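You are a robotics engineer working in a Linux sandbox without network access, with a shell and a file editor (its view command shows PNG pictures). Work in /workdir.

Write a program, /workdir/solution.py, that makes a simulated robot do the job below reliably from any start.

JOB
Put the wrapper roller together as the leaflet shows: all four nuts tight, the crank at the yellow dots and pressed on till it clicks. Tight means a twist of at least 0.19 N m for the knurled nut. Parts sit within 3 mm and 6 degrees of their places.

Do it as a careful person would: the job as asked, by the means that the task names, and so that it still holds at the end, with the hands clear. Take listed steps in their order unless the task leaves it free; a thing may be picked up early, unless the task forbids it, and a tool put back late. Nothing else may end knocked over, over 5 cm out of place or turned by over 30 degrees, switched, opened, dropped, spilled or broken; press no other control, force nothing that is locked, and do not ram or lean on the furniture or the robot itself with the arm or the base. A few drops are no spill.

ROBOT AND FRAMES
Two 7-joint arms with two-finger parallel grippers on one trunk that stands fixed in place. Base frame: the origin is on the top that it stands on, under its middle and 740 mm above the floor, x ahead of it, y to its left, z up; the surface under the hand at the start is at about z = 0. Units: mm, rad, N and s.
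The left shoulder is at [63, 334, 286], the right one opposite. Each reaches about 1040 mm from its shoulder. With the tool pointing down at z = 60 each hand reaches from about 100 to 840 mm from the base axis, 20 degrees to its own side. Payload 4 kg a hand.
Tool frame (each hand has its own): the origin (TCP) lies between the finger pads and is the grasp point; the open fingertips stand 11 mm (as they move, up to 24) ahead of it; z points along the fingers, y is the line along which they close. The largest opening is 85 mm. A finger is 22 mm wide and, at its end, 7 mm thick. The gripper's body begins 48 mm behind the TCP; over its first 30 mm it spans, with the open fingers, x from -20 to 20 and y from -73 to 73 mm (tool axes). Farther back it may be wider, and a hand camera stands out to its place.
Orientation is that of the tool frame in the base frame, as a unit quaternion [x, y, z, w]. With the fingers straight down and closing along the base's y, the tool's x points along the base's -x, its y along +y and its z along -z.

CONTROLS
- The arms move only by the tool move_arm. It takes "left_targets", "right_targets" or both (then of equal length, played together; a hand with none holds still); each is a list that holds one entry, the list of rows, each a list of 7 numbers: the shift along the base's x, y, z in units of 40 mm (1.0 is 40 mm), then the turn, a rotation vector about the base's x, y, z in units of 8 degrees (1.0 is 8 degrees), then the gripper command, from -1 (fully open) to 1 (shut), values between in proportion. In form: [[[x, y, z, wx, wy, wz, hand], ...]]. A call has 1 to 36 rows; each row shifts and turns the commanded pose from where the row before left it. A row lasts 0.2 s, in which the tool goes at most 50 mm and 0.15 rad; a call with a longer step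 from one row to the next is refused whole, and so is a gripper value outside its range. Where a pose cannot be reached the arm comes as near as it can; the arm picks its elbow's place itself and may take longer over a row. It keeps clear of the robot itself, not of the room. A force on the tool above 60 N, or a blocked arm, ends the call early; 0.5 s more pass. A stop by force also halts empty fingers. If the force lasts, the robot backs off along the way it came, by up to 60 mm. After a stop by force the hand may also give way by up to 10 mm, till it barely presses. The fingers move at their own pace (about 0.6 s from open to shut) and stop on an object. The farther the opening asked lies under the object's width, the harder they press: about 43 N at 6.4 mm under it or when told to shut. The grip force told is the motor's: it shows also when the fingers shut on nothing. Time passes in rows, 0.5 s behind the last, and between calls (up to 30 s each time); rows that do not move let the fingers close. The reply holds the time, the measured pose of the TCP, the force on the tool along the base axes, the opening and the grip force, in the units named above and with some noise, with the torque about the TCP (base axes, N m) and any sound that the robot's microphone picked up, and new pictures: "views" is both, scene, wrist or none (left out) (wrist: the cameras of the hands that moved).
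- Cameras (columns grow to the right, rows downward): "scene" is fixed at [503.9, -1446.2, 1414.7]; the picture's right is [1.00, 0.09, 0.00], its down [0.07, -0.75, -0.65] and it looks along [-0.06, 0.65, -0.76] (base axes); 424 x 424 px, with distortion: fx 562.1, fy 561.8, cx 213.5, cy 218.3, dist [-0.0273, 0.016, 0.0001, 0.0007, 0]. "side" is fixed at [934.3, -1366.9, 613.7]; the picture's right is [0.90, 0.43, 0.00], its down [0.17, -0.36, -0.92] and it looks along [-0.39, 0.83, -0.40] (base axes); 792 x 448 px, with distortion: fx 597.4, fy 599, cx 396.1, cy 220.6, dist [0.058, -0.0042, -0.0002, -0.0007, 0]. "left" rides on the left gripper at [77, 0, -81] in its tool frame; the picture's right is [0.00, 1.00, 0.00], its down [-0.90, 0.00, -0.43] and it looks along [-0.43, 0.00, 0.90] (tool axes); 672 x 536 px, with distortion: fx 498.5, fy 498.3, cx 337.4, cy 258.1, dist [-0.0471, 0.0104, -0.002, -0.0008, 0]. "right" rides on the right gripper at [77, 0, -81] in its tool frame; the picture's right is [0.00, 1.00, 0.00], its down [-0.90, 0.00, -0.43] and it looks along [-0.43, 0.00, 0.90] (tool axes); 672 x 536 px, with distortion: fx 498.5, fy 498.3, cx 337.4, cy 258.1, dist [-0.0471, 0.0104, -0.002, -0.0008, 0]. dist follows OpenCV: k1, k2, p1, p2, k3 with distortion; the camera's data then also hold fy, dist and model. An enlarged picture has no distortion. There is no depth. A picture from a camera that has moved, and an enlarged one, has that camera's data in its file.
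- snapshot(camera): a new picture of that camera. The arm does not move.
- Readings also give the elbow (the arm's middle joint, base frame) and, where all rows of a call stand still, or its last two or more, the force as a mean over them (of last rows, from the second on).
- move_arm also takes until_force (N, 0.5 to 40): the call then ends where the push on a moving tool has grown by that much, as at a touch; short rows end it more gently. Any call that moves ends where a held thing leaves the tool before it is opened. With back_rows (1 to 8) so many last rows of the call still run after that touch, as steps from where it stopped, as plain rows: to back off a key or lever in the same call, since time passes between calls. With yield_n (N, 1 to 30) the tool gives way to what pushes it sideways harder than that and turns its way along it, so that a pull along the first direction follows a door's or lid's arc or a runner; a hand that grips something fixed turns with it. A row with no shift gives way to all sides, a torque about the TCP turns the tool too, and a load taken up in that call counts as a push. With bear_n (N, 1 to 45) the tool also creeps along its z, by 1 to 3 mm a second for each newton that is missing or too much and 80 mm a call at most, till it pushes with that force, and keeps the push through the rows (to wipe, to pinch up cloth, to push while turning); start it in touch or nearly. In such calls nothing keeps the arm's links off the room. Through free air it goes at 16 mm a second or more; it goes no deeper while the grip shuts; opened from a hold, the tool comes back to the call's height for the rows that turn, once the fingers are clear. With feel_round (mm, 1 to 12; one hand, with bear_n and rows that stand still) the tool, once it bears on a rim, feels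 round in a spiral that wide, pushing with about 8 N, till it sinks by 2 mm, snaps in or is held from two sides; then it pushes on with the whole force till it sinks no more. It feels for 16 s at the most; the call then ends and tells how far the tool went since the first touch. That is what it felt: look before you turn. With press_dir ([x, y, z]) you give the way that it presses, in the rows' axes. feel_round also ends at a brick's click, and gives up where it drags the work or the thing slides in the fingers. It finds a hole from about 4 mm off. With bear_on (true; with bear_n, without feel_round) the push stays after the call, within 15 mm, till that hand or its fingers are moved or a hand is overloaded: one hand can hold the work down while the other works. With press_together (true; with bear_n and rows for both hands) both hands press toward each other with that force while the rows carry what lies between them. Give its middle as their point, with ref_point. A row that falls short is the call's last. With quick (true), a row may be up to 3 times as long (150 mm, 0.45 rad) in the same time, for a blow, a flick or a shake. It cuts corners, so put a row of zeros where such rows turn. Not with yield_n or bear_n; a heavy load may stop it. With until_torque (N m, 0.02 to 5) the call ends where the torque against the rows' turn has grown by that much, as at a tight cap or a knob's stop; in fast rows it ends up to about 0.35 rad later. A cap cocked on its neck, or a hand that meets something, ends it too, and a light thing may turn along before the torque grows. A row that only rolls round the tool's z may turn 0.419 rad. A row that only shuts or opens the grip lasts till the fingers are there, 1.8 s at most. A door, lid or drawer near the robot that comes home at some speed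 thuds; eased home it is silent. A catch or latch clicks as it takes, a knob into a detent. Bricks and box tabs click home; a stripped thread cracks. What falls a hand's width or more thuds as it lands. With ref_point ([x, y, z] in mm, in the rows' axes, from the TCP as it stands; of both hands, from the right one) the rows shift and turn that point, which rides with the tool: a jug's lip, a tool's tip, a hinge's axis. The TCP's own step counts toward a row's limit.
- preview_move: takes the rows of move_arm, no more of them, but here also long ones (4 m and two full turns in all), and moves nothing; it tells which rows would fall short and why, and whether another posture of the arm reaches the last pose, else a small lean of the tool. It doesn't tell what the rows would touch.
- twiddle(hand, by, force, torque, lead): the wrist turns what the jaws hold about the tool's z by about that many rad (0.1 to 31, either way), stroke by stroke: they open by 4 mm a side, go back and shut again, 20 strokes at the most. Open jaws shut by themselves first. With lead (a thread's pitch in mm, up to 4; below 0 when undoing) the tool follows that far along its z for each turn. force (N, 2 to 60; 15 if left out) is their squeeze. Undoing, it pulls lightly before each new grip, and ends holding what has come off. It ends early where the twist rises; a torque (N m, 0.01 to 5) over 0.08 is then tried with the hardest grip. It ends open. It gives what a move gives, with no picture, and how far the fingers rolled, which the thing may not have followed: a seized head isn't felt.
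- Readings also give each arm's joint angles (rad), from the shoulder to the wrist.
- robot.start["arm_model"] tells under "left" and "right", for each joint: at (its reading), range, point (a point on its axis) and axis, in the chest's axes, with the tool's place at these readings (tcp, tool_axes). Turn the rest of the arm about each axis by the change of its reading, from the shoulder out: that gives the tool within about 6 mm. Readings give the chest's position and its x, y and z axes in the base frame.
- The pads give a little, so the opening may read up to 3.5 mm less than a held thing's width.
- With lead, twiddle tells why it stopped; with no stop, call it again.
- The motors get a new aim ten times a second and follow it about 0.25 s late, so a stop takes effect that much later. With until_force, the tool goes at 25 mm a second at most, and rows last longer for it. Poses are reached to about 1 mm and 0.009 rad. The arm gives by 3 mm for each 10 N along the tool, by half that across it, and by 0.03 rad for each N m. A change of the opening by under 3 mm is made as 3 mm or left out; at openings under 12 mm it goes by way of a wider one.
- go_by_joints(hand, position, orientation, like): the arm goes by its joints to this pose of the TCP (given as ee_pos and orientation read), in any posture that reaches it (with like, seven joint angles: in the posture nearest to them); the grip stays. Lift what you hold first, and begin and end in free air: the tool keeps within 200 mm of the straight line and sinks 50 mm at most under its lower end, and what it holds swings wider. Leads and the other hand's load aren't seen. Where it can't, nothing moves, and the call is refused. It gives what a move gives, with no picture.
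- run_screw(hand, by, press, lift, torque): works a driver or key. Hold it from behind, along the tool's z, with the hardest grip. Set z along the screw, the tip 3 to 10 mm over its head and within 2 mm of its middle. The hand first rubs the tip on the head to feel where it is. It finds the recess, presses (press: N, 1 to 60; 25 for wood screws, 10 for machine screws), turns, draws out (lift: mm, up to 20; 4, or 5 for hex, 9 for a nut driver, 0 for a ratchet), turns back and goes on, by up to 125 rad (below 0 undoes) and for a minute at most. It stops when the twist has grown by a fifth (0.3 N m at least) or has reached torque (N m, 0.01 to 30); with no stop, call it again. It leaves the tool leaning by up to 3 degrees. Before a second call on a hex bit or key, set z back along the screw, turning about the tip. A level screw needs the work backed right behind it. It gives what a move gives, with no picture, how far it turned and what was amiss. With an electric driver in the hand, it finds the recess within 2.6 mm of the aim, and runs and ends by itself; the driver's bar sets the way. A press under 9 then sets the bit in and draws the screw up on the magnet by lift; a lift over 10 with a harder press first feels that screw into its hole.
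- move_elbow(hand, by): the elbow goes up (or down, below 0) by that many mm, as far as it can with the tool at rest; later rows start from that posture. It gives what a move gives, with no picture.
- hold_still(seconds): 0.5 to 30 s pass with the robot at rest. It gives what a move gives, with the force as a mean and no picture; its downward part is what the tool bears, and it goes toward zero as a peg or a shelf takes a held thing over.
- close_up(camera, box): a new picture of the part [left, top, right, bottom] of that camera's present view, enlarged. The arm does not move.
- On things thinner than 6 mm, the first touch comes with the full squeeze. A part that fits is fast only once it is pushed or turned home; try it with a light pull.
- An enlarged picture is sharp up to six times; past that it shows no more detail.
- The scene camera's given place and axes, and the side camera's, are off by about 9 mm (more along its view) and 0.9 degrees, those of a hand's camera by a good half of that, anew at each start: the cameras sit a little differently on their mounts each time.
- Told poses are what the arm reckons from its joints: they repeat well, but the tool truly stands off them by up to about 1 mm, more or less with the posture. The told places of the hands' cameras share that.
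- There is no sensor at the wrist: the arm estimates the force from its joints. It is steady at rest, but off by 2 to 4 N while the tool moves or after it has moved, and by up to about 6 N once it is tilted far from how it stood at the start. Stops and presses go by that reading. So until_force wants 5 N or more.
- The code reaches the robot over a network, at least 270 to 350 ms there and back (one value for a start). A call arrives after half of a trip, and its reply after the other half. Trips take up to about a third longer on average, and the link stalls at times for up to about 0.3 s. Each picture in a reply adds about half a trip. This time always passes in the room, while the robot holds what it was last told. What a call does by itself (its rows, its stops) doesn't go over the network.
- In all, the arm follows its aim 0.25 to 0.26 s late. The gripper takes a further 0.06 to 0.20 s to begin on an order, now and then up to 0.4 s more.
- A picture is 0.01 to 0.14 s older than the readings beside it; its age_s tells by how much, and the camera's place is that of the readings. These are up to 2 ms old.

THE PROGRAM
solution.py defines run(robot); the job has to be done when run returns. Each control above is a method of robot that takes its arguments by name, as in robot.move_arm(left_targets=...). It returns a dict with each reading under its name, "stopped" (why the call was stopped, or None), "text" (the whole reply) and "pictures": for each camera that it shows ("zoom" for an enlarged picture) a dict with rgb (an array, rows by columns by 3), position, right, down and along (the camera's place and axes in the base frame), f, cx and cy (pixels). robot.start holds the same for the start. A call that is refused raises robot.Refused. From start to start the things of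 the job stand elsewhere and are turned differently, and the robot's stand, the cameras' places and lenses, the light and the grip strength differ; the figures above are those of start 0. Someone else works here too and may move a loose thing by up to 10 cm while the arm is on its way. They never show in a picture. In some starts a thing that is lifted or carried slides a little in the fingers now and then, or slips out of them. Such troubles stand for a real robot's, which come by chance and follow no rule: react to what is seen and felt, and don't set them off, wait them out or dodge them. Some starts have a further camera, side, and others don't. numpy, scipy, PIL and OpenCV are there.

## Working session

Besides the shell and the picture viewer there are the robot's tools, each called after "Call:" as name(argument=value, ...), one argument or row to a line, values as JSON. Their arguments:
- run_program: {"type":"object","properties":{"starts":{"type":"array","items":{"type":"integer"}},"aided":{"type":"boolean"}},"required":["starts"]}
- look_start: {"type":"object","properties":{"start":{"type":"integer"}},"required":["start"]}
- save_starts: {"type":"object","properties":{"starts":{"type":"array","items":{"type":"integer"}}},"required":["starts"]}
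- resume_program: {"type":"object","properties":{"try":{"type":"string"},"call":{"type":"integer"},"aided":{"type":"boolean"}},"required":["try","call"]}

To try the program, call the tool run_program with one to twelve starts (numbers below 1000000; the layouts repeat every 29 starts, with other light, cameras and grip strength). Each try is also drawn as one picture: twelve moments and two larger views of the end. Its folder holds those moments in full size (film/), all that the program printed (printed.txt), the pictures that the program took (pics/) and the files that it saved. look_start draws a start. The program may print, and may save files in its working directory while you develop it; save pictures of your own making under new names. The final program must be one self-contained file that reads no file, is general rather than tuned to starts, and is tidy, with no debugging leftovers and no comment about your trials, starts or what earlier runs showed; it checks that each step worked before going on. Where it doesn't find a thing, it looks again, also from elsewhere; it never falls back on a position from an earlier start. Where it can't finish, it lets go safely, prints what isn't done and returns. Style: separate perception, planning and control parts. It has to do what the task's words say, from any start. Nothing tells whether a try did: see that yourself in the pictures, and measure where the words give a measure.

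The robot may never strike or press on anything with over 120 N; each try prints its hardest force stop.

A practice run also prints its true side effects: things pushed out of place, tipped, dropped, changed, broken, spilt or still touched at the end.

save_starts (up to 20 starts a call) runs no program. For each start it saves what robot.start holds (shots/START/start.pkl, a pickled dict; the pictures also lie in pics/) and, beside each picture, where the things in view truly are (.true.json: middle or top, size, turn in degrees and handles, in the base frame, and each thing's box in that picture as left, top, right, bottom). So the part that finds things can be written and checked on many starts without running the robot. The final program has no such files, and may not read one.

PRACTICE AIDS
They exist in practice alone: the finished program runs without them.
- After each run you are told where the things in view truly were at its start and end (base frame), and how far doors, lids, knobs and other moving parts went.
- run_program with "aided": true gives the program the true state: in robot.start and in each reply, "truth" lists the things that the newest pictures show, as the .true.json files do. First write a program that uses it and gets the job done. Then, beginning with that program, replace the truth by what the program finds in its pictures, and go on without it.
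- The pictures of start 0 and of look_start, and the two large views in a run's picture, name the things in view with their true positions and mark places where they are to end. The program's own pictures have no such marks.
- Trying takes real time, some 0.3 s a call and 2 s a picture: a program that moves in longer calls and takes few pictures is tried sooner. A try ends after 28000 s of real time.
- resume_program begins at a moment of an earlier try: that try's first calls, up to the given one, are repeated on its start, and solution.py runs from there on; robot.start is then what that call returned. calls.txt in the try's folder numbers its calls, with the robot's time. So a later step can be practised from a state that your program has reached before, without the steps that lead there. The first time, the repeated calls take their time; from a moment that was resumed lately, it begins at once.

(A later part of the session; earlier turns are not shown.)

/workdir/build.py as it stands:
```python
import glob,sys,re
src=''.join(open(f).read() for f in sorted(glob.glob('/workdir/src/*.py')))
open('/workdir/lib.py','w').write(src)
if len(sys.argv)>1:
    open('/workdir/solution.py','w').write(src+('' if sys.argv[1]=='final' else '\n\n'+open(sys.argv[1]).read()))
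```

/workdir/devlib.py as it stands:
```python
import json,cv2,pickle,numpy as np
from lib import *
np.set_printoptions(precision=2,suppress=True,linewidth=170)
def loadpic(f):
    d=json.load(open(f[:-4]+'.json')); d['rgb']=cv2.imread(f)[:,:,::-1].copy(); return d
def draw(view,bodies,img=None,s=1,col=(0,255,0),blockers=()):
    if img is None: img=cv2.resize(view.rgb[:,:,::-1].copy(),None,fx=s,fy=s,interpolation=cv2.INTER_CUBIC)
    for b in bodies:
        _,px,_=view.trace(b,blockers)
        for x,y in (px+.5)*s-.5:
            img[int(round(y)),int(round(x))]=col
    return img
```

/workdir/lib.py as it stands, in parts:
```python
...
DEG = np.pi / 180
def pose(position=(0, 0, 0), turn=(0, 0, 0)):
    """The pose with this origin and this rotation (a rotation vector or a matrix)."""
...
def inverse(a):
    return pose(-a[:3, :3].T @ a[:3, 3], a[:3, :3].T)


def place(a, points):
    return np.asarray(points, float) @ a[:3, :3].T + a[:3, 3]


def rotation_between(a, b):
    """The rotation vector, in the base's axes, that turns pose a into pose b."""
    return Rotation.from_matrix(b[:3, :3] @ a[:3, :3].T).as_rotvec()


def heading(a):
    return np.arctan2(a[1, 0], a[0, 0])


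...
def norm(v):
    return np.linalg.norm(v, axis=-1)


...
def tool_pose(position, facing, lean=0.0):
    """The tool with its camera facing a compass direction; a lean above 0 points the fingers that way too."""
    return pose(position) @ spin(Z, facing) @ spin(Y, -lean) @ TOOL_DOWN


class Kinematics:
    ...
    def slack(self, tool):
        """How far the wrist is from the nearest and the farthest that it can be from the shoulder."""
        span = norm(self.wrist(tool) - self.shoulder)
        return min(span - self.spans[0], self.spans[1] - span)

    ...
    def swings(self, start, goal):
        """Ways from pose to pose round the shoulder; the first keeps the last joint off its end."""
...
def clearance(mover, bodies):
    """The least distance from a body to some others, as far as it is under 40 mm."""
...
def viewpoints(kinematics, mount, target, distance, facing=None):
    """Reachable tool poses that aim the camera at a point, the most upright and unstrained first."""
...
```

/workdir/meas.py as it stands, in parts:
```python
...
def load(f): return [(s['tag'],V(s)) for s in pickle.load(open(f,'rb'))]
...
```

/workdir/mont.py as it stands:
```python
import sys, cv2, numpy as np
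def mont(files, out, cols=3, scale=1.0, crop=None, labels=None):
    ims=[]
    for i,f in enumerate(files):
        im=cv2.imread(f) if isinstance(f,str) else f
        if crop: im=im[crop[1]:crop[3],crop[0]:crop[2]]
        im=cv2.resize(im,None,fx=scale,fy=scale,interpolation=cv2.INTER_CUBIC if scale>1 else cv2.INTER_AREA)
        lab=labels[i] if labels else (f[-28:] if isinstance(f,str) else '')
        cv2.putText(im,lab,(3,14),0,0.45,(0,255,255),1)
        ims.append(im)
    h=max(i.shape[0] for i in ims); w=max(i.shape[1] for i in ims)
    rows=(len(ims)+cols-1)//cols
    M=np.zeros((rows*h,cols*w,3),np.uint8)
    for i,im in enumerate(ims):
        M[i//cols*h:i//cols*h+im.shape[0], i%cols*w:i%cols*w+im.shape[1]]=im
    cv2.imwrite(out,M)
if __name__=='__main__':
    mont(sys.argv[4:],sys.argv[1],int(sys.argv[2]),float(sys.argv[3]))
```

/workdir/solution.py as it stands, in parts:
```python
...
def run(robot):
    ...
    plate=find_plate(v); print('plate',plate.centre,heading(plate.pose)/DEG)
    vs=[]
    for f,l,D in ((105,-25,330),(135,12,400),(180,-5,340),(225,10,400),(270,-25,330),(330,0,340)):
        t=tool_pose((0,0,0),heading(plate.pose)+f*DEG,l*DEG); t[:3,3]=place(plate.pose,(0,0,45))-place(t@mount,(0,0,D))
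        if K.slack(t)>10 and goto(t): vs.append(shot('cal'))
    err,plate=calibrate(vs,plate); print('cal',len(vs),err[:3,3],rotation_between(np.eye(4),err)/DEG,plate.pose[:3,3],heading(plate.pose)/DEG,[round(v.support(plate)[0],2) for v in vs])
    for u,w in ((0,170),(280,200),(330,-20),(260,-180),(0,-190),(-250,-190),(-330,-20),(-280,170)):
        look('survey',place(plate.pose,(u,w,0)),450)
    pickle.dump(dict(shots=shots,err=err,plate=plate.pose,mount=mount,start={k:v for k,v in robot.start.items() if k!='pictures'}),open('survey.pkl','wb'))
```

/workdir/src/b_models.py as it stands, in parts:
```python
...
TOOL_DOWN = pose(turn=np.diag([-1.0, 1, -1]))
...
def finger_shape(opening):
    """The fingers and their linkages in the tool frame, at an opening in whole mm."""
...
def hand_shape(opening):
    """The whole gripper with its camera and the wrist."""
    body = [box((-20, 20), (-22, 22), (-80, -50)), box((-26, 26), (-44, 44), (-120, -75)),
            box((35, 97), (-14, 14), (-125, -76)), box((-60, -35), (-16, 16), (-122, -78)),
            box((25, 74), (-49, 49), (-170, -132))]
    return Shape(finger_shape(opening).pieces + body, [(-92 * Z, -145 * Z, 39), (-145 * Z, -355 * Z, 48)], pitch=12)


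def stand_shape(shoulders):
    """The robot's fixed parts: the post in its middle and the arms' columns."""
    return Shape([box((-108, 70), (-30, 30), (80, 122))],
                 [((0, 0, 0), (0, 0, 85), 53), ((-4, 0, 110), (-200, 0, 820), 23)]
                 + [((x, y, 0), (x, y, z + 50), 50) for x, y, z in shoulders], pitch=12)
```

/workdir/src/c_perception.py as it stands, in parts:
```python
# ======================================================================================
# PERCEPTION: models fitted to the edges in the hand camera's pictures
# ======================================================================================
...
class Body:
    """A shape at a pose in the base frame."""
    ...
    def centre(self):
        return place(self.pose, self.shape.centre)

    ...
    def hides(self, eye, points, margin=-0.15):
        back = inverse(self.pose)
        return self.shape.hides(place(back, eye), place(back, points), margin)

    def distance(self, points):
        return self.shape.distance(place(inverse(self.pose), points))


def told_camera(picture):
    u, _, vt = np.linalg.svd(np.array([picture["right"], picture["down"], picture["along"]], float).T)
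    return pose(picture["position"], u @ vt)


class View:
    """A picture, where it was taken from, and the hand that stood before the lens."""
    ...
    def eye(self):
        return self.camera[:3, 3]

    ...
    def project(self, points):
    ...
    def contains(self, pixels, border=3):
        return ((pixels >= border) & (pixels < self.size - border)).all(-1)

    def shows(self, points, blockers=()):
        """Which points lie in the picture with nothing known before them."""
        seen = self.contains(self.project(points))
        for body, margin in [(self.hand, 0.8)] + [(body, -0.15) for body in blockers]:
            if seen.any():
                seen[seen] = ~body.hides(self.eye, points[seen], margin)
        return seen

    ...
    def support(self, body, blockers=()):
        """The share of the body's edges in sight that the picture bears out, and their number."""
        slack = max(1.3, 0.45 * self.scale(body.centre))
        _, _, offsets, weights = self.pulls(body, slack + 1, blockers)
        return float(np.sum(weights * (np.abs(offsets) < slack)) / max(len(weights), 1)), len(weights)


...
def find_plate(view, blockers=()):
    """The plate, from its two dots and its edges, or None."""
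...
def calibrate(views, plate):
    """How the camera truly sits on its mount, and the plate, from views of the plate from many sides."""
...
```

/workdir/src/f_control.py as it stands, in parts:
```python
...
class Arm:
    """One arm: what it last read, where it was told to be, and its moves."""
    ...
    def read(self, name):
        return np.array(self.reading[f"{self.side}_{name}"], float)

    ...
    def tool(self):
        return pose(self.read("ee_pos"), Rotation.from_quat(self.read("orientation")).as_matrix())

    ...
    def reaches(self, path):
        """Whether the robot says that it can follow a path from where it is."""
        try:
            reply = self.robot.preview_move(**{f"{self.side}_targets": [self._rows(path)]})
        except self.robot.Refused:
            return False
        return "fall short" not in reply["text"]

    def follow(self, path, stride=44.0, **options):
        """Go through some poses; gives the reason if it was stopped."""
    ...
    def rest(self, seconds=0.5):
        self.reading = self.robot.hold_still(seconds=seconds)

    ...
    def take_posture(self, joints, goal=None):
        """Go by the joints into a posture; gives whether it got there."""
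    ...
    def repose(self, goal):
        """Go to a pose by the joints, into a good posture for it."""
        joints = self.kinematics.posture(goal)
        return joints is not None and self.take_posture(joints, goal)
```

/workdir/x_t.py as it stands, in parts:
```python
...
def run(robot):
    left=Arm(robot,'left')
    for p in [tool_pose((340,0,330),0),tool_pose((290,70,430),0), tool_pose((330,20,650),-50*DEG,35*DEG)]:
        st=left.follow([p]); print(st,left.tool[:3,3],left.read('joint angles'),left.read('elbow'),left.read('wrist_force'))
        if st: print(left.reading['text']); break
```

View /workdir/v/a.png

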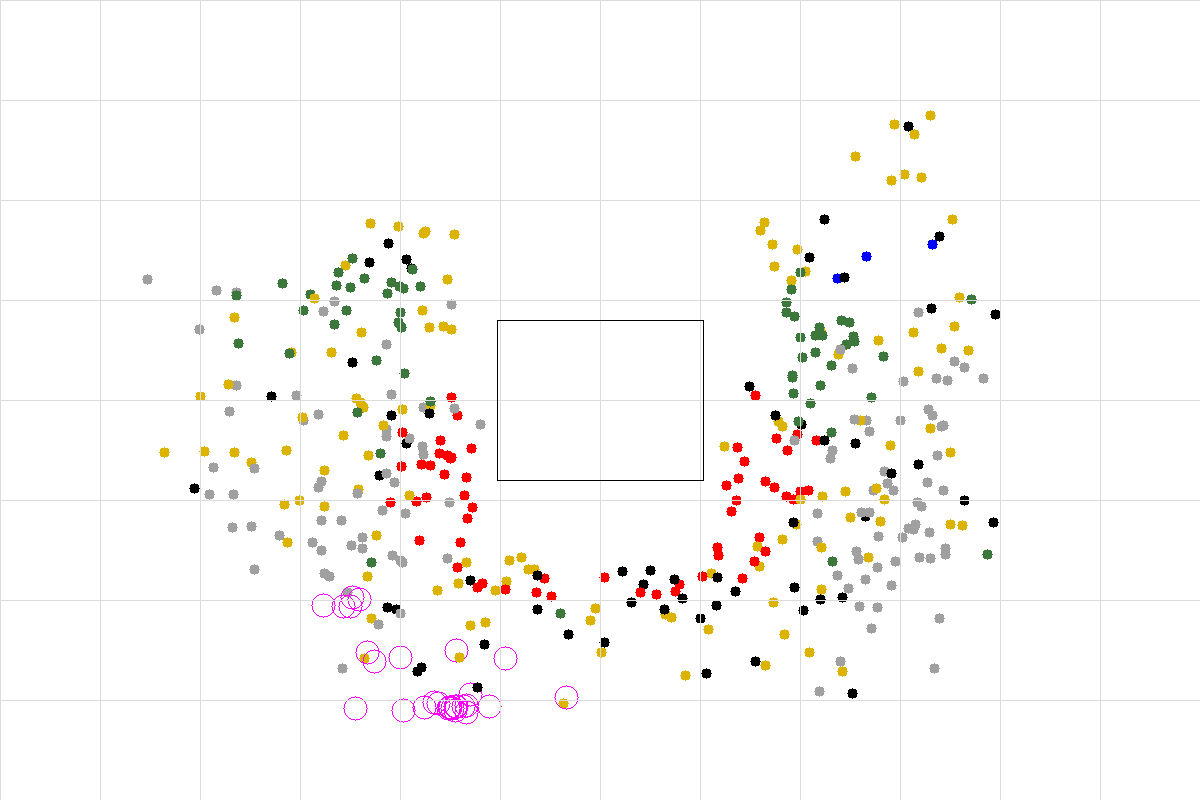

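```bash
cd /workdir; cat > x_survey.py <<'E'
import pickle,time
np.set_printoptions(precision=2,suppress=True,linewidth=170)
def run(robot):
    left,arm=Arm(robot,'left'),Arm(robot,'right'); K=arm.kinematics
    a=left.follow([pose((-20,-20,380-left.aim[2,3]))@left.aim]), left.take_posture(np.array([0.8,-0.3,0,0.9,0,0.9,left.read('joint angles')[6]]))
    if a!=(None,True): print('left',a)
    arm.rest(); mount=inverse(arm.tool)@told_camera(robot.snapshot(camera='right')['pictures']['right'])
    stand=Body(stand_shape([K.shoulder,left.kinematics.shoulder]),np.eye(4))
    shots=[]; err=np.eye(4); plate=None
    def goto(t):
        if clearance(Body(hand_shape(85),t),[stand])<25 or (t[0,3]+t[1,3])*.707>(200 if plate is None else (plate.centre[0]+plate.centre[1])*.707+190): return False
        for p in K.swings(arm.aim,t):
            if min(clearance(Body(hand_shape(85),q),[stand]) for q in p)>10 and arm.reaches(p):
                st=arm.follow(p)
                if st: print('stopped',st)
                return True
        ok=arm.repose(t); print('repose',ok)
        return ok
    def shot(tag,box=None):
        arm.rest(1.0)
        pic=robot.snapshot(camera='right')['pictures']['right']
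        shots.append(dict(tag=tag,pic=pic,tool=arm.tool,gap=arm.gap,q=arm.read('joint angles')))
        return View(pic,err,Body(finger_shape(85),arm.tool))
    def look(tag,P,D,facing=None):
        if facing is None: facing=heading(arm.tool@TOOL_DOWN)
        for t in viewpoints(K,mount,np.array(P,float),D,facing):
            if not stand.hides(place(t@mount,(0,0,0)),np.array([P],float),10)[0] and goto(t): return shot(tag)
    up=arm.aim.copy(); up[2,3]=max(up[2,3],300); arm.follow([up])
    v=look('first',(340,-280,0),470,90*DEG)
    plate=find_plate(v)
    vs=[]
    for f,l,D in ((105,-25,330),(135,12,400),(180,-5,340),(225,10,400),(270,-25,330),(330,0,340)):
        t=tool_pose((0,0,0),heading(plate.pose)+f*DEG,l*DEG); t[:3,3]=place(plate.pose,(0,0,45))-place(t@mount,(0,0,D))
        if K.slack(t)>10 and goto(t): vs.append(shot('cal'))
    err,plate=calibrate(vs,plate); print('cal',len(vs),err[:3,3],rotation_between(np.eye(4),err)/DEG,plate.pose[:3,3],heading(plate.pose)/DEG,[round(v.support(plate)[0],2) for v in vs])
    cells=place(plate.pose,[(u,w,0) for u in range(-480,481,30) for w in range(-330,301,30) if np.hypot(u,w)<540])
    cells=cells[stand.distance(cells+10*Z)>10]
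    def cover(v):
        return v.shows(cells+20*Z,[stand]) & v.contains(v.project(cells),45) & v.shows(cells,[stand])
    for v in vs: cells=cells[~cover(v)]
    n=0
    while len(cells) and n<14:
        seed=min(cells,key=lambda c:norm(c-plate.centre)+0.3*norm(c-arm.tool[:3,3]))
        target=cells[norm(cells-seed)<200].mean(0)
        v=look('survey',target,450)
        keep=norm(cells-seed)>40
        if v is not None: keep&=~cover(v); n+=1
        cells=cells[keep]
    print(n,len(cells),np.array([(inverse(s['tool'])@told_camera(s['pic']))[:3,3] for s in shots]).std(0))
    pickle.dump(dict(shots=shots,err=err,plate=plate.pose,mount=mount,start={k:v for k,v in robot.start.items() if k!='pictures'}),open('survey.pkl','wb'))
E
python3 build.py x_survey.py
```

```text
(no output)
```

Call:
run_program(
  starts=[0,2,5,13,25,28],
)

```text
start 0: the program crashed; ended at 16 s after 10 calls; force stops 0; side effects: none; picture: runs/012_start0/film.png
truly, at the start (base frame, mm): side frame middle [199.0, -267.0, 44.0], turned -66.0 degrees; bridge bar middle [250.0, -424.0, 6.0], turned 71.0 degrees; bearing block middle [234.0, 2.0, 17.0], turned 18.0 degrees; bearing block middle [334.0, 26.0, 17.0], turned -132.0 degrees; dough ramp middle [299.0, -93.0, 29.0], turned 23.0 degrees; side frame middle [461.0, -403.0, 44.0], turned -42.0 degrees; bridge bar middle [335.0, -475.0, 6.0], turned -105.0 degrees; bearing block middle [854.0, -282.0, 17.0], turned -141.0 degrees; bearing block middle [592.0, -487.0, 17.0], turned 48.0 degrees; dough ramp middle [572.0, -368.0, 29.0], turned -56.0 degrees; drive roller middle [492.0, -182.0, 29.0], turned 44.0 degrees; pressure roller middle [536.0, -126.0, 29.0], turned 44.0 degrees; knurled nut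 middle [187.0, -174.0, 7.0], turned -84.0 degrees; knurled nut middle [76.0, -40.0, 7.0], turned -166.0 degrees; knurled nut middle [558.0, -576.0, 7.0], turned 87.0 degrees; knurled nut middle [461.0, -558.0, 7.0], turned 43.0 degrees
truly, at the end (base frame, mm): side frame middle [199.0, -267.0, 44.0], turned -66.0 degrees; bridge bar middle [250.0, -424.0, 6.0], turned 71.0 degrees; bearing block middle [234.0, 2.0, 17.0], turned 18.0 degrees; bearing block middle [334.0, 26.0, 17.0], turned -132.0 degrees; dough ramp middle [299.0, -93.0, 29.0], turned 23.0 degrees; side frame middle [461.0, -403.0, 44.0], turned -42.0 degrees; bridge bar middle [335.0, -475.0, 6.0], turned -105.0 degrees; bearing block middle [854.0, -282.0, 17.0], turned -141.0 degrees; bearing block middle [592.0, -487.0, 17.0], turned 48.0 degrees; dough ramp middle [572.0, -368.0, 29.0], turned -56.0 degrees; drive roller middle [492.0, -182.0, 29.0], turned 44.0 degrees; pressure roller middle [536.0, -126.0, 29.0], turned 44.0 degrees; knurled nut middle [187.0, -174.0, 7.0], turned -84.0 degrees; knurled nut middle [76.0, -40.0, 7.0], turned -166.0 degrees; knurled nut middle [558.0, -576.0, 7.0], turned 87.0 degrees; knurled nut middle [461.0, -558.0, 7.0], turned 43.0 degrees
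Traceback (most recent call last):
  File "solution.py", line 779, in run
    t=tool_pose((0,0,0),heading(plate.pose)+f*DEG,l*DEG); t[:3,3]=place(plate.pose,(0,0,45))-place(t@mount,(0,0,D))
                                ^^^^^^^^^^
AttributeError: 'NoneType' object has no attribute 'pose'

start 2: the program ran to its end; ended at 111 s after 63 calls; force stops 0; side effects: none; picture: runs/012_start2/film.png
truly, at the start (base frame, mm): side frame middle [228.0, -485.0, 44.0], turned -52.0 degrees; bridge bar middle [86.0, -443.0, 6.0], turned -119.0 degrees; bearing block middle [192.0, -441.0, 17.0], turned -13.0 degrees; bearing block middle [394.0, -137.0, 17.0], turned -23.0 degrees; dough ramp middle [208.0, -262.0, 29.0], turned -62.0 degrees; side frame middle [319.0, -569.0, 44.0], turned -27.0 degrees; bridge bar middle [396.0, -673.0, 6.0], turned -81.0 degrees; bearing block middle [633.0, -392.0, 17.0], turned 150.0 degrees; bearing block middle [452.0, -607.0, 17.0], turned 154.0 degrees; dough ramp middle [615.0, -515.0, 29.0], turned 104.0 degrees; drive roller middle [476.0, -313.0, 29.0], turned 46.0 degrees; pressure roller middle [517.0, -256.0, 29.0], turned 46.0 degrees; knurled nut middle [75.0, -187.0, 7.0], turned -121.0 degrees; knurled nut middle [207.0, -31.0, 7.0], turned 170.0 degrees; knurled nut middle [476.0, -717.0, 7.0], turned 112.0 degrees; knurled nut middle [518.0, -691.0, 7.0], turned -137.0 degrees
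truly, at the end (base frame, mm): side frame middle [228.0, -485.0, 44.0], turned -52.0 degrees; bridge bar middle [86.0, -443.0, 6.0], turned -119.0 degrees; bearing block middle [192.0, -441.0, 17.0], turned -13.0 degrees; bearing block middle [394.0, -137.0, 17.0], turned -23.0 degrees; dough ramp middle [208.0, -262.0, 29.0], turned -62.0 degrees; side frame middle [319.0, -569.0, 44.0], turned -27.0 degrees; bridge bar middle [396.0, -673.0, 6.0], turned -81.0 degrees; bearing block middle [633.0, -392.0, 17.0], turned 150.0 degrees; bearing block middle [452.0, -607.0, 17.0], turned 154.0 degrees; dough ramp middle [615.0, -515.0, 29.0], turned 104.0 degrees; drive roller middle [476.0, -313.0, 29.0], turned 46.0 degrees; pressure roller middle [517.0, -256.0, 29.0], turned 46.0 degrees; knurled nut middle [75.0, -187.0, 7.0], turned -121.0 degrees; knurled nut middle [207.0, -31.0, 7.0], turned 170.0 degrees; knurled nut middle [476.0, -717.0, 7.0], turned 112.0 degrees; knurled nut middle [518.0, -691.0, 7.0], turned -137.0 degrees
cal 6 [-4.07  0.53 -7.13] [-0.32  0.12  0.17] [ 357.92 -385.15    0.29] -44.93980144060817 [0.93, 0.84, 0.8, 0.88, 0.94, 0.84]
7 0 [0.5  0.44 0.2 ]

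start 5: the program crashed; ended at 14 s after 9 calls; force stops 0; side effects: none; picture: runs/012_start5/film.png
truly, at the start (base frame, mm): side frame middle [228.0, -135.0, 44.0], turned -47.0 degrees; bridge bar middle [83.0, -208.0, 6.0], turned -127.0 degrees; bearing block middle [137.0, -280.0, 17.0], turned -6.0 degrees; bearing block middle [204.0, -30.0, 17.0], turned 148.0 degrees; dough ramp middle [287.0, -6.0, 29.0], turned -41.0 degrees; side frame middle [458.0, -415.0, 44.0], turned -54.0 degrees; bridge bar middle [332.0, -412.0, 6.0], turned -128.0 degrees; bearing block middle [595.0, -255.0, 17.0], turned 43.0 degrees; bearing block middle [760.0, -273.0, 17.0], turned 140.0 degrees; dough ramp middle [563.0, -343.0, 29.0], turned -25.0 degrees; drive roller middle [449.0, -136.0, 29.0], turned 44.0 degrees; pressure roller middle [492.0, -80.0, 29.0], turned 44.0 degrees; knurled nut middle [3.0, -211.0, 7.0], turned 158.0 degrees; knurled nut middle [194.0, 129.0, 7.0], turned -52.0 degrees; knurled nut middle [461.0, -598.0, 7.0], turned -149.0 degrees; knurled nut middle [526.0, -455.0, 7.0], turned -16.0 degrees
truly, at the end (base frame, mm): side frame middle [228.0, -135.0, 44.0], turned -47.0 degrees; bridge bar middle [83.0, -208.0, 6.0], turned -127.0 degrees; bearing block middle [137.0, -280.0, 17.0], turned -6.0 degrees; bearing block middle [204.0, -30.0, 17.0], turned 148.0 degrees; dough ramp middle [287.0, -6.0, 29.0], turned -41.0 degrees; side frame middle [458.0, -415.0, 44.0], turned -54.0 degrees; bridge bar middle [332.0, -412.0, 6.0], turned -128.0 degrees; bearing block middle [595.0, -255.0, 17.0], turned 43.0 degrees; bearing block middle [760.0, -273.0, 17.0], turned 140.0 degrees; dough ramp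 middle [563.0, -343.0, 29.0], turned -25.0 degrees; drive roller middle [449.0, -136.0, 29.0], turned 44.0 degrees; pressure roller middle [492.0, -80.0, 29.0], turned 44.0 degrees; knurled nut middle [3.0, -211.0, 7.0], turned 158.0 degrees; knurled nut middle [194.0, 129.0, 7.0], turned -52.0 degrees; knurled nut middle [461.0, -598.0, 7.0], turned -149.0 degrees; knurled nut middle [526.0, -455.0, 7.0], turned -16.0 degrees
Traceback (most recent call last):
  File "solution.py", line 779, in run
    t=tool_pose((0,0,0),heading(plate.pose)+f*DEG,l*DEG); t[:3,3]=place(plate.pose,(0,0,45))-place(t@mount,(0,0,D))
                                ^^^^^^^^^^
AttributeError: 'NoneType' object has no attribute 'pose'

start 13: the program crashed; ended at 14 s after 9 calls; force stops 0; side effects: none; picture: runs/012_start13/film.png
truly, at the start (base frame, mm): side frame middle [267.0, -126.0, 44.0], turned -25.0 degrees; bridge bar middle [211.0, -110.0, 6.0], turned -47.0 degrees; bearing block middle [213.0, -289.0, 17.0], turned 86.0 degrees; bearing block middle [310.0, -44.0, 17.0], turned 1.0 degrees; dough ramp middle [249.0, 63.0, 29.0], turned -173.0 degrees; side frame middle [395.0, -426.0, 44.0], turned -56.0 degrees; bridge bar middle [719.0, -435.0, 6.0], turned 13.0 degrees; bearing block middle [649.0, -390.0, 17.0], turned 51.0 degrees; bearing block middle [754.0, -272.0, 17.0], turned 62.0 degrees; dough ramp middle [611.0, -267.0, 29.0], turned -149.0 degrees; drive roller middle [451.0, -147.0, 29.0], turned 40.0 degrees; pressure roller middle [498.0, -94.0, 29.0], turned 40.0 degrees; knurled nut middle [159.0, -220.0, 7.0], turned 141.0 degrees; knurled nut middle [75.0, -114.0, 7.0], turned 85.0 degrees; knurled nut middle [514.0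, -527.0, 7.0], turned 100.0 degrees; knurled nut middle [578.0, -494.0, 7.0], turned 69.0 degrees
truly, at the end (base frame, mm): side frame middle [267.0, -126.0, 44.0], turned -25.0 degrees; bridge bar middle [211.0, -110.0, 6.0], turned -47.0 degrees; bearing block middle [213.0, -289.0, 17.0], turned 86.0 degrees; bearing block middle [310.0, -44.0, 17.0], turned 1.0 degrees; dough ramp middle [249.0, 63.0, 29.0], turned -173.0 degrees; side frame middle [395.0, -426.0, 44.0], turned -56.0 degrees; bridge bar middle [719.0, -435.0, 6.0], turned 13.0 degrees; bearing block middle [649.0, -390.0, 17.0], turned 51.0 degrees; bearing block middle [754.0, -272.0, 17.0], turned 62.0 degrees; dough ramp middle [611.0, -267.0, 29.0], turned -149.0 degrees; drive roller middle [451.0, -147.0, 29.0], turned 40.0 degrees; pressure roller middle [498.0, -94.0, 29.0], turned 40.0 degrees; knurled nut middle [159.0, -220.0, 7.0], turned 141.0 degrees; knurled nut middle [75.0, -114.0, 7.0], turned 85.0 degrees; knurled nut middle [514.0, -527.0, 7.0], turned 100.0 degrees; knurled nut middle [578.0, -494.0, 7.0], turned 69.0 degrees
Traceback (most recent call last):
  File "solution.py", line 779, in run
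    t=tool_pose((0,0,0),heading(plate.pose)+f*DEG,l*DEG); t[:3,3]=place(plate.pose,(0,0,45))-place(t@mount,(0,0,D))
                                ^^^^^^^^^^
AttributeError: 'NoneType' object has no attribute 'pose'

start 25: the program ran to its end; ended at 118 s after 64 calls; force stops 0; side effects: none; picture: runs/012_start25/film.png
truly, at the start (base frame, mm): side frame middle [81.0, -190.0, 44.0], turned -20.0 degrees; bridge bar middle [4.0, -260.0, 6.0], turned -50.0 degrees; bearing block middle [290.0, 99.0, 17.0], turned 176.0 degrees; bearing block middle [94.0, 174.0, 17.0], turned -40.0 degrees; dough ramp middle [215.0, 60.0, 29.0], turned -47.0 degrees; side frame middle [196.0, -321.0, 44.0], turned -29.0 degrees; bridge bar middle [481.0, -472.0, 6.0], turned -47.0 degrees; bearing block middle [403.0, -382.0, 17.0], turned 13.0 degrees; bearing block middle [527.0, -137.0, 17.0], turned -138.0 degrees; dough ramp middle [525.0, -265.0, 29.0], turned -49.0 degrees; drive roller middle [369.0, -77.0, 29.0], turned 47.0 degrees; pressure roller middle [410.0, -19.0, 29.0], turned 47.0 degrees; knurled nut middle [115.0, -110.0, 7.0], turned 143.0 degrees; knurled nut middle [136.0, -51.0, 7.0], turned 139.0 degrees; knurled nut middle [522.0, -345.0, 7.0], turned -162.0 degrees; knurled nut middle [572.0, -367.0, 7.0], turned -27.0 degrees
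truly, at the end (base frame, mm): side frame middle [81.0, -190.0, 44.0], turned -20.0 degrees; bridge bar middle [4.0, -260.0, 6.0], turned -50.0 degrees; bearing block middle [290.0, 99.0, 17.0], turned 176.0 degrees; bearing block middle [94.0, 174.0, 17.0], turned -40.0 degrees; dough ramp middle [215.0, 60.0, 29.0], turned -47.0 degrees; side frame middle [196.0, -321.0, 44.0], turned -29.0 degrees; bridge bar middle [481.0, -472.0, 6.0], turned -47.0 degrees; bearing block middle [403.0, -382.0, 17.0], turned 13.0 degrees; bearing block middle [527.0, -137.0, 17.0], turned -138.0 degrees; dough ramp middle [525.0, -265.0, 29.0], turned -49.0 degrees; drive roller middle [369.0, -77.0, 29.0], turned 47.0 degrees; pressure roller middle [410.0, -19.0, 29.0], turned 47.0 degrees; knurled nut middle [115.0, -110.0, 7.0], turned 143.0 degrees; knurled nut middle [136.0, -51.0, 7.0], turned 139.0 degrees; knurled nut middle [522.0, -345.0, 7.0], turned -162.0 degrees; knurled nut middle [572.0, -367.0, 7.0], turned -27.0 degrees
cal 6 [ 1.4   4.08 -1.18] [ 0.17 -0.08  0.09] [ 285.96 -172.87    0.9 ] -45.10295927598149 [0.94, 0.59, 0.89, 0.88, 0.97, 0.91]
repose True
repose True
repose False
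7 0 [0.62 0.51 0.19]

start 28: the program ran to its end; ended at 134 s after 66 calls; force stops 0; side effects: none; picture: runs/012_start28/film.png
truly, at the start (base frame, mm): side frame middle [147.0, -98.0, 44.0], turned -58.0 degrees; bridge bar middle [207.0, -408.0, 6.0], turned 144.0 degrees; bearing block middle [272.0, 73.0, 17.0], turned 50.0 degrees; bearing block middle [80.0, -244.0, 17.0], turned 114.0 degrees; dough ramp middle [194.0, 28.0, 29.0], turned 163.0 degrees; side frame middle [305.0, -438.0, 44.0], turned -48.0 degrees; bridge bar middle [440.0, -402.0, 6.0], turned 21.0 degrees; bearing block middle [686.0, -336.0, 17.0], turned 169.0 degrees; bearing block middle [422.0, -499.0, 17.0], turned 19.0 degrees; dough ramp middle [496.0, -333.0, 29.0], turned -29.0 degrees; drive roller middle [385.0, -148.0, 29.0], turned 48.0 degrees; pressure roller middle [425.0, -90.0, 29.0], turned 48.0 degrees; knurled nut middle [55.0, -190.0, 7.0], turned -42.0 degrees; knurled nut middle [100.0, -26.0, 7.0], turned 116.0 degrees; knurled nut middle [445.0, -568.0, 7.0], turned 177.0 degrees; knurled nut middle [563.0, -437.0, 7.0], turned -152.0 degrees
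truly, at the end (base frame, mm): side frame middle [147.0, -98.0, 44.0], turned -58.0 degrees; bridge bar middle [207.0, -408.0, 6.0], turned 144.0 degrees; bearing block middle [272.0, 73.0, 17.0], turned 50.0 degrees; bearing block middle [80.0, -244.0, 17.0], turned 114.0 degrees; dough ramp middle [194.0, 28.0, 29.0], turned 163.0 degrees; side frame middle [305.0, -438.0, 44.0], turned -48.0 degrees; bridge bar middle [440.0, -402.0, 6.0], turned 21.0 degrees; bearing block middle [686.0, -336.0, 17.0], turned 169.0 degrees; bearing block middle [422.0, -499.0, 17.0], turned 19.0 degrees; dough ramp middle [496.0, -333.0, 29.0], turned -29.0 degrees; drive roller middle [385.0, -148.0, 29.0], turned 48.0 degrees; pressure roller middle [425.0, -90.0, 29.0], turned 48.0 degrees; knurled nut middle [55.0, -190.0, 7.0], turned -42.0 degrees; knurled nut middle [100.0, -26.0, 7.0], turned 116.0 degrees; knurled nut middle [445.0, -568.0, 7.0], turned 177.0 degrees; knurled nut middle [563.0, -437.0, 7.0], turned -152.0 degrees
cal 6 [ 4.09  0.88 -6.24] [ 0.1  -0.26  0.68] [ 285.8  -243.7     0.55] -45.17051000330322 [0.97, 0.85, 0.93, 0.88, 0.97, 0.83]
repose True
repose True
8 0 [0.46 0.51 0.15]
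```

```bash
cd /workdir; python3 mont.py v/a.png 3 0.7 $(for s in 0 5 13; do ls runs/012_start$s/pics/*right.png | tail -1; done)
```

```text
(no output)
```

View /workdir/v/a.png

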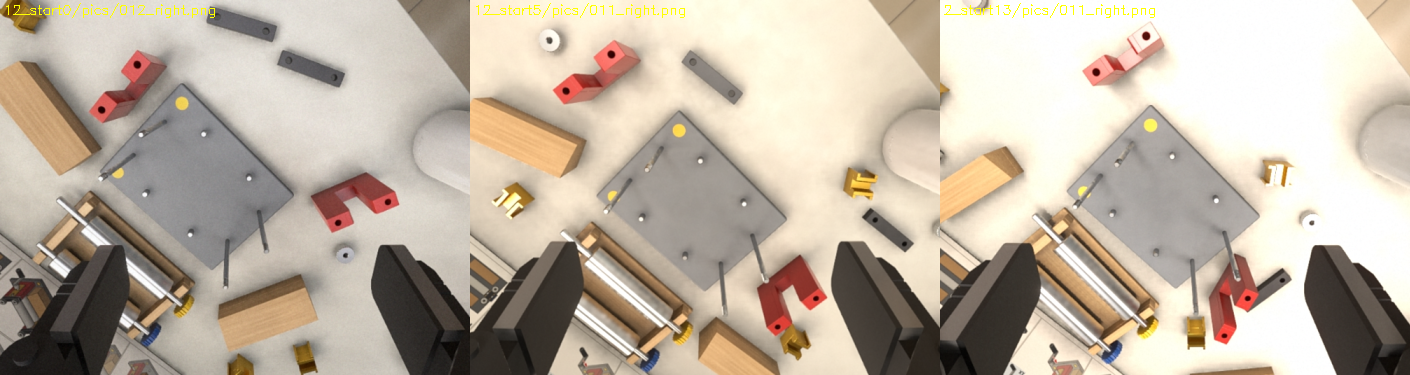

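```bash
cd /workdir; cat > t1.py <<'E'
from devlib import *
np.set_printoptions(precision=3)
for r in ('012_start2','012_start25'):
    d=pickle.load(open(f'runs/{r}/survey.pkl','rb'))
    ms=[inverse(s['tool'])@told_camera(s['pic']) for s in d['shots']]
    m0=pose(np.mean([m[:3,3] for m in ms],0),Rotation.from_matrix([m[:3,:3] for m in ms]).mean().as_matrix())
    print(m0)
    for s in d['shots']:
        c=told_camera(s['pic']); e=s['tool']@m0
        print(s['tool'][:3,3],c[:3,3]-e[:3,3],rotation_between(e,c)/DEG, s['pic']['age_s'])
print({k:v for k,v in d['start'].items() if 'right' in k}, s['pic']['position'], s['pic']['right'])
E
python3 t1.py
```

```text
[[  0.001  -0.903  -0.43   76.714]
 [  1.      0.001   0.     -0.005]
 [  0.     -0.43    0.903 -81.707]
 [  0.      0.      0.      1.   ]]
[ 341.  -344.9  359.5] [ 0.57  -0.016  0.129] [-0.015 -0.035 -0.014] 0.021
[ 370.9 -358.4  268.3] [0.42  0.159 0.229] [ 0.007 -0.008 -0.103] 0.038
[ 355.7 -537.7  297.9] [0.843 0.155 0.085] [-0.055  0.01   0.089] 0.049
[ 390.8 -420.1  275.6] [ 0.833  0.081 -0.113] [-0.092 -0.015  0.081] 0.02
[ 497.1 -384.9  303.5] [0.955 0.128 0.075] [-0.036  0.03  -0.033] 0.033
[ 331.5 -408.3  268.4] [0.787 0.509 0.048] [-0.037 -0.075 -0.007] 0.034
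[ 336.  -318.7  270.6] [ 0.315  0.698 -0.307] [-0.009 -0.045  0.072] 0.049
[ 424.1 -198.2  293.3] [ 0.497  0.082 -0.124] [-0.002 -0.009  0.069] 0.051
[   2.1 -135.9  340. ] [0.34  0.346 0.064] [-0.057 -0.094  0.04 ] 0.026
[ 159.1 -648.1  340.2] [0.63  0.531 0.09 ] [ 0.027  0.095 -0.075] 0.044
[ 458.6 -735.2  325.6] [ 0.15   0.348 -0.06 ] [-0.005 -0.056 -0.059] 0.046
[ 616.8 -564.9  325.1] [0.505 0.152 0.041] [-0.022 -0.04  -0.062] 0.02
[-160.2 -416.1  339.8] [0.121 0.104 0.086] [-0.115 -0.087  0.047] 0.048
[139.2  54.8 326.5] [ 0.447  0.51  -0.107] [-0.026 -0.013 -0.045] 0.046
[[ -0.     -0.903  -0.43   76.947]
 [  1.      0.     -0.      0.193]
 [  0.     -0.43    0.903 -81.685]
 [  0.      0.      0.      1.   ]]
[ 340.6 -344.7  358.6] [0.237 0.759 0.206] [-0.032 -0.059  0.057] 0.112
[ 303.  -147.1  268.7] [ 0.211  0.446 -0.137] [ 0.006 -0.05  -0.023] 0.096
[ 286.7 -325.6  298. ] [ 0.559  1.269 -0.072] [ 0.005 -0.002  0.057] 0.1
[ 322.3 -208.6  275.5] [0.121 0.752 0.274] [ 0.016  0.037 -0.057] 0.099
[ 428.8 -173.6  303.2] [-0.31   0.843  0.113] [ 0.016 -0.036 -0.014] 0.12
[ 263.5 -196.2  268. ] [-0.14   0.922  0.077] [-0.013 -0.052 -0.004] 0.104
[ 268.  -106.7  270.1] [-0.002  0.61  -0.063] [0.007 0.054 0.042] 0.118
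[382.7 -24.2 294. ] [-0.014  0.55   0.073] [-0.001 -0.02   0.038] 0.093
[-46.4 129.1 341.6] [-0.075  0.908  0.032] [ 0.05   0.043 -0.062] 0.11
[ -55.3 -384.8  295.3] [-0.005  0.652 -0.001] [-0.022 -0.035 -0.01 ] 0.1
[-235.5  -95.5  340.6] [-0.371  0.62   0.123] [ 0.053 -0.036  0.01 ] 0.119
[ 614.1 -339.4  340.3] [-0.078  0.81  -0.241] [-0.01  -0.073 -0.054] 0.11
[ 524.  -529.8  341. ] [-0.285  0.538  0.213] [-0.013  0.046  0.011] 0.093
[ 63.7 186.4 293.2] [0.285 0.79  0.119] [-0.011  0.015 -0.006] 0.095
{'right_ee_pos': [446.3, -605.3, 284.4], 'right_orientation': [0.001, 1.0, 0.001, 0.0], 'right_wrist_force': [0.0, 0.0, 0.0], 'right_torque': [0.0, 0.0, 0.0], 'right_finger_gap': 85.3, 'right_gripper_force': 0.2, 'right_joint angles': [-0.358, 0.426, 0.407, 1.414, -0.169, 1.337, -2.372], 'right_elbow': [223.1, -396.9, 667.9]} [ -1.5 122.  357. ] [-0.705  0.709  0.003]
```

```bash
cd /workdir; python3 - <<'E'
s=open('x_survey.py').read()
s=s.replace("""    v=look('first',(340,-280,0),470,90*DEG)
    plate=find_plate(v)
""","""    for P in ((380,-300,0),(300,-220,0),(330,-380,0),(420,-220,0)):
        v=look('first',P,470,90*DEG)
        plate=find_plate(v)
        if plate: break
""")
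s=s.replace("arm.rest(1.0)","arm.rest()").replace(""",np.array([(inverse(s['tool'])@told_camera(s['pic']))[:3,3] for s in shots]).std(0))""",")")
open('x_survey.py','w').write(s)
E
python3 build.py x_survey.py
```

```text
(no output)
```

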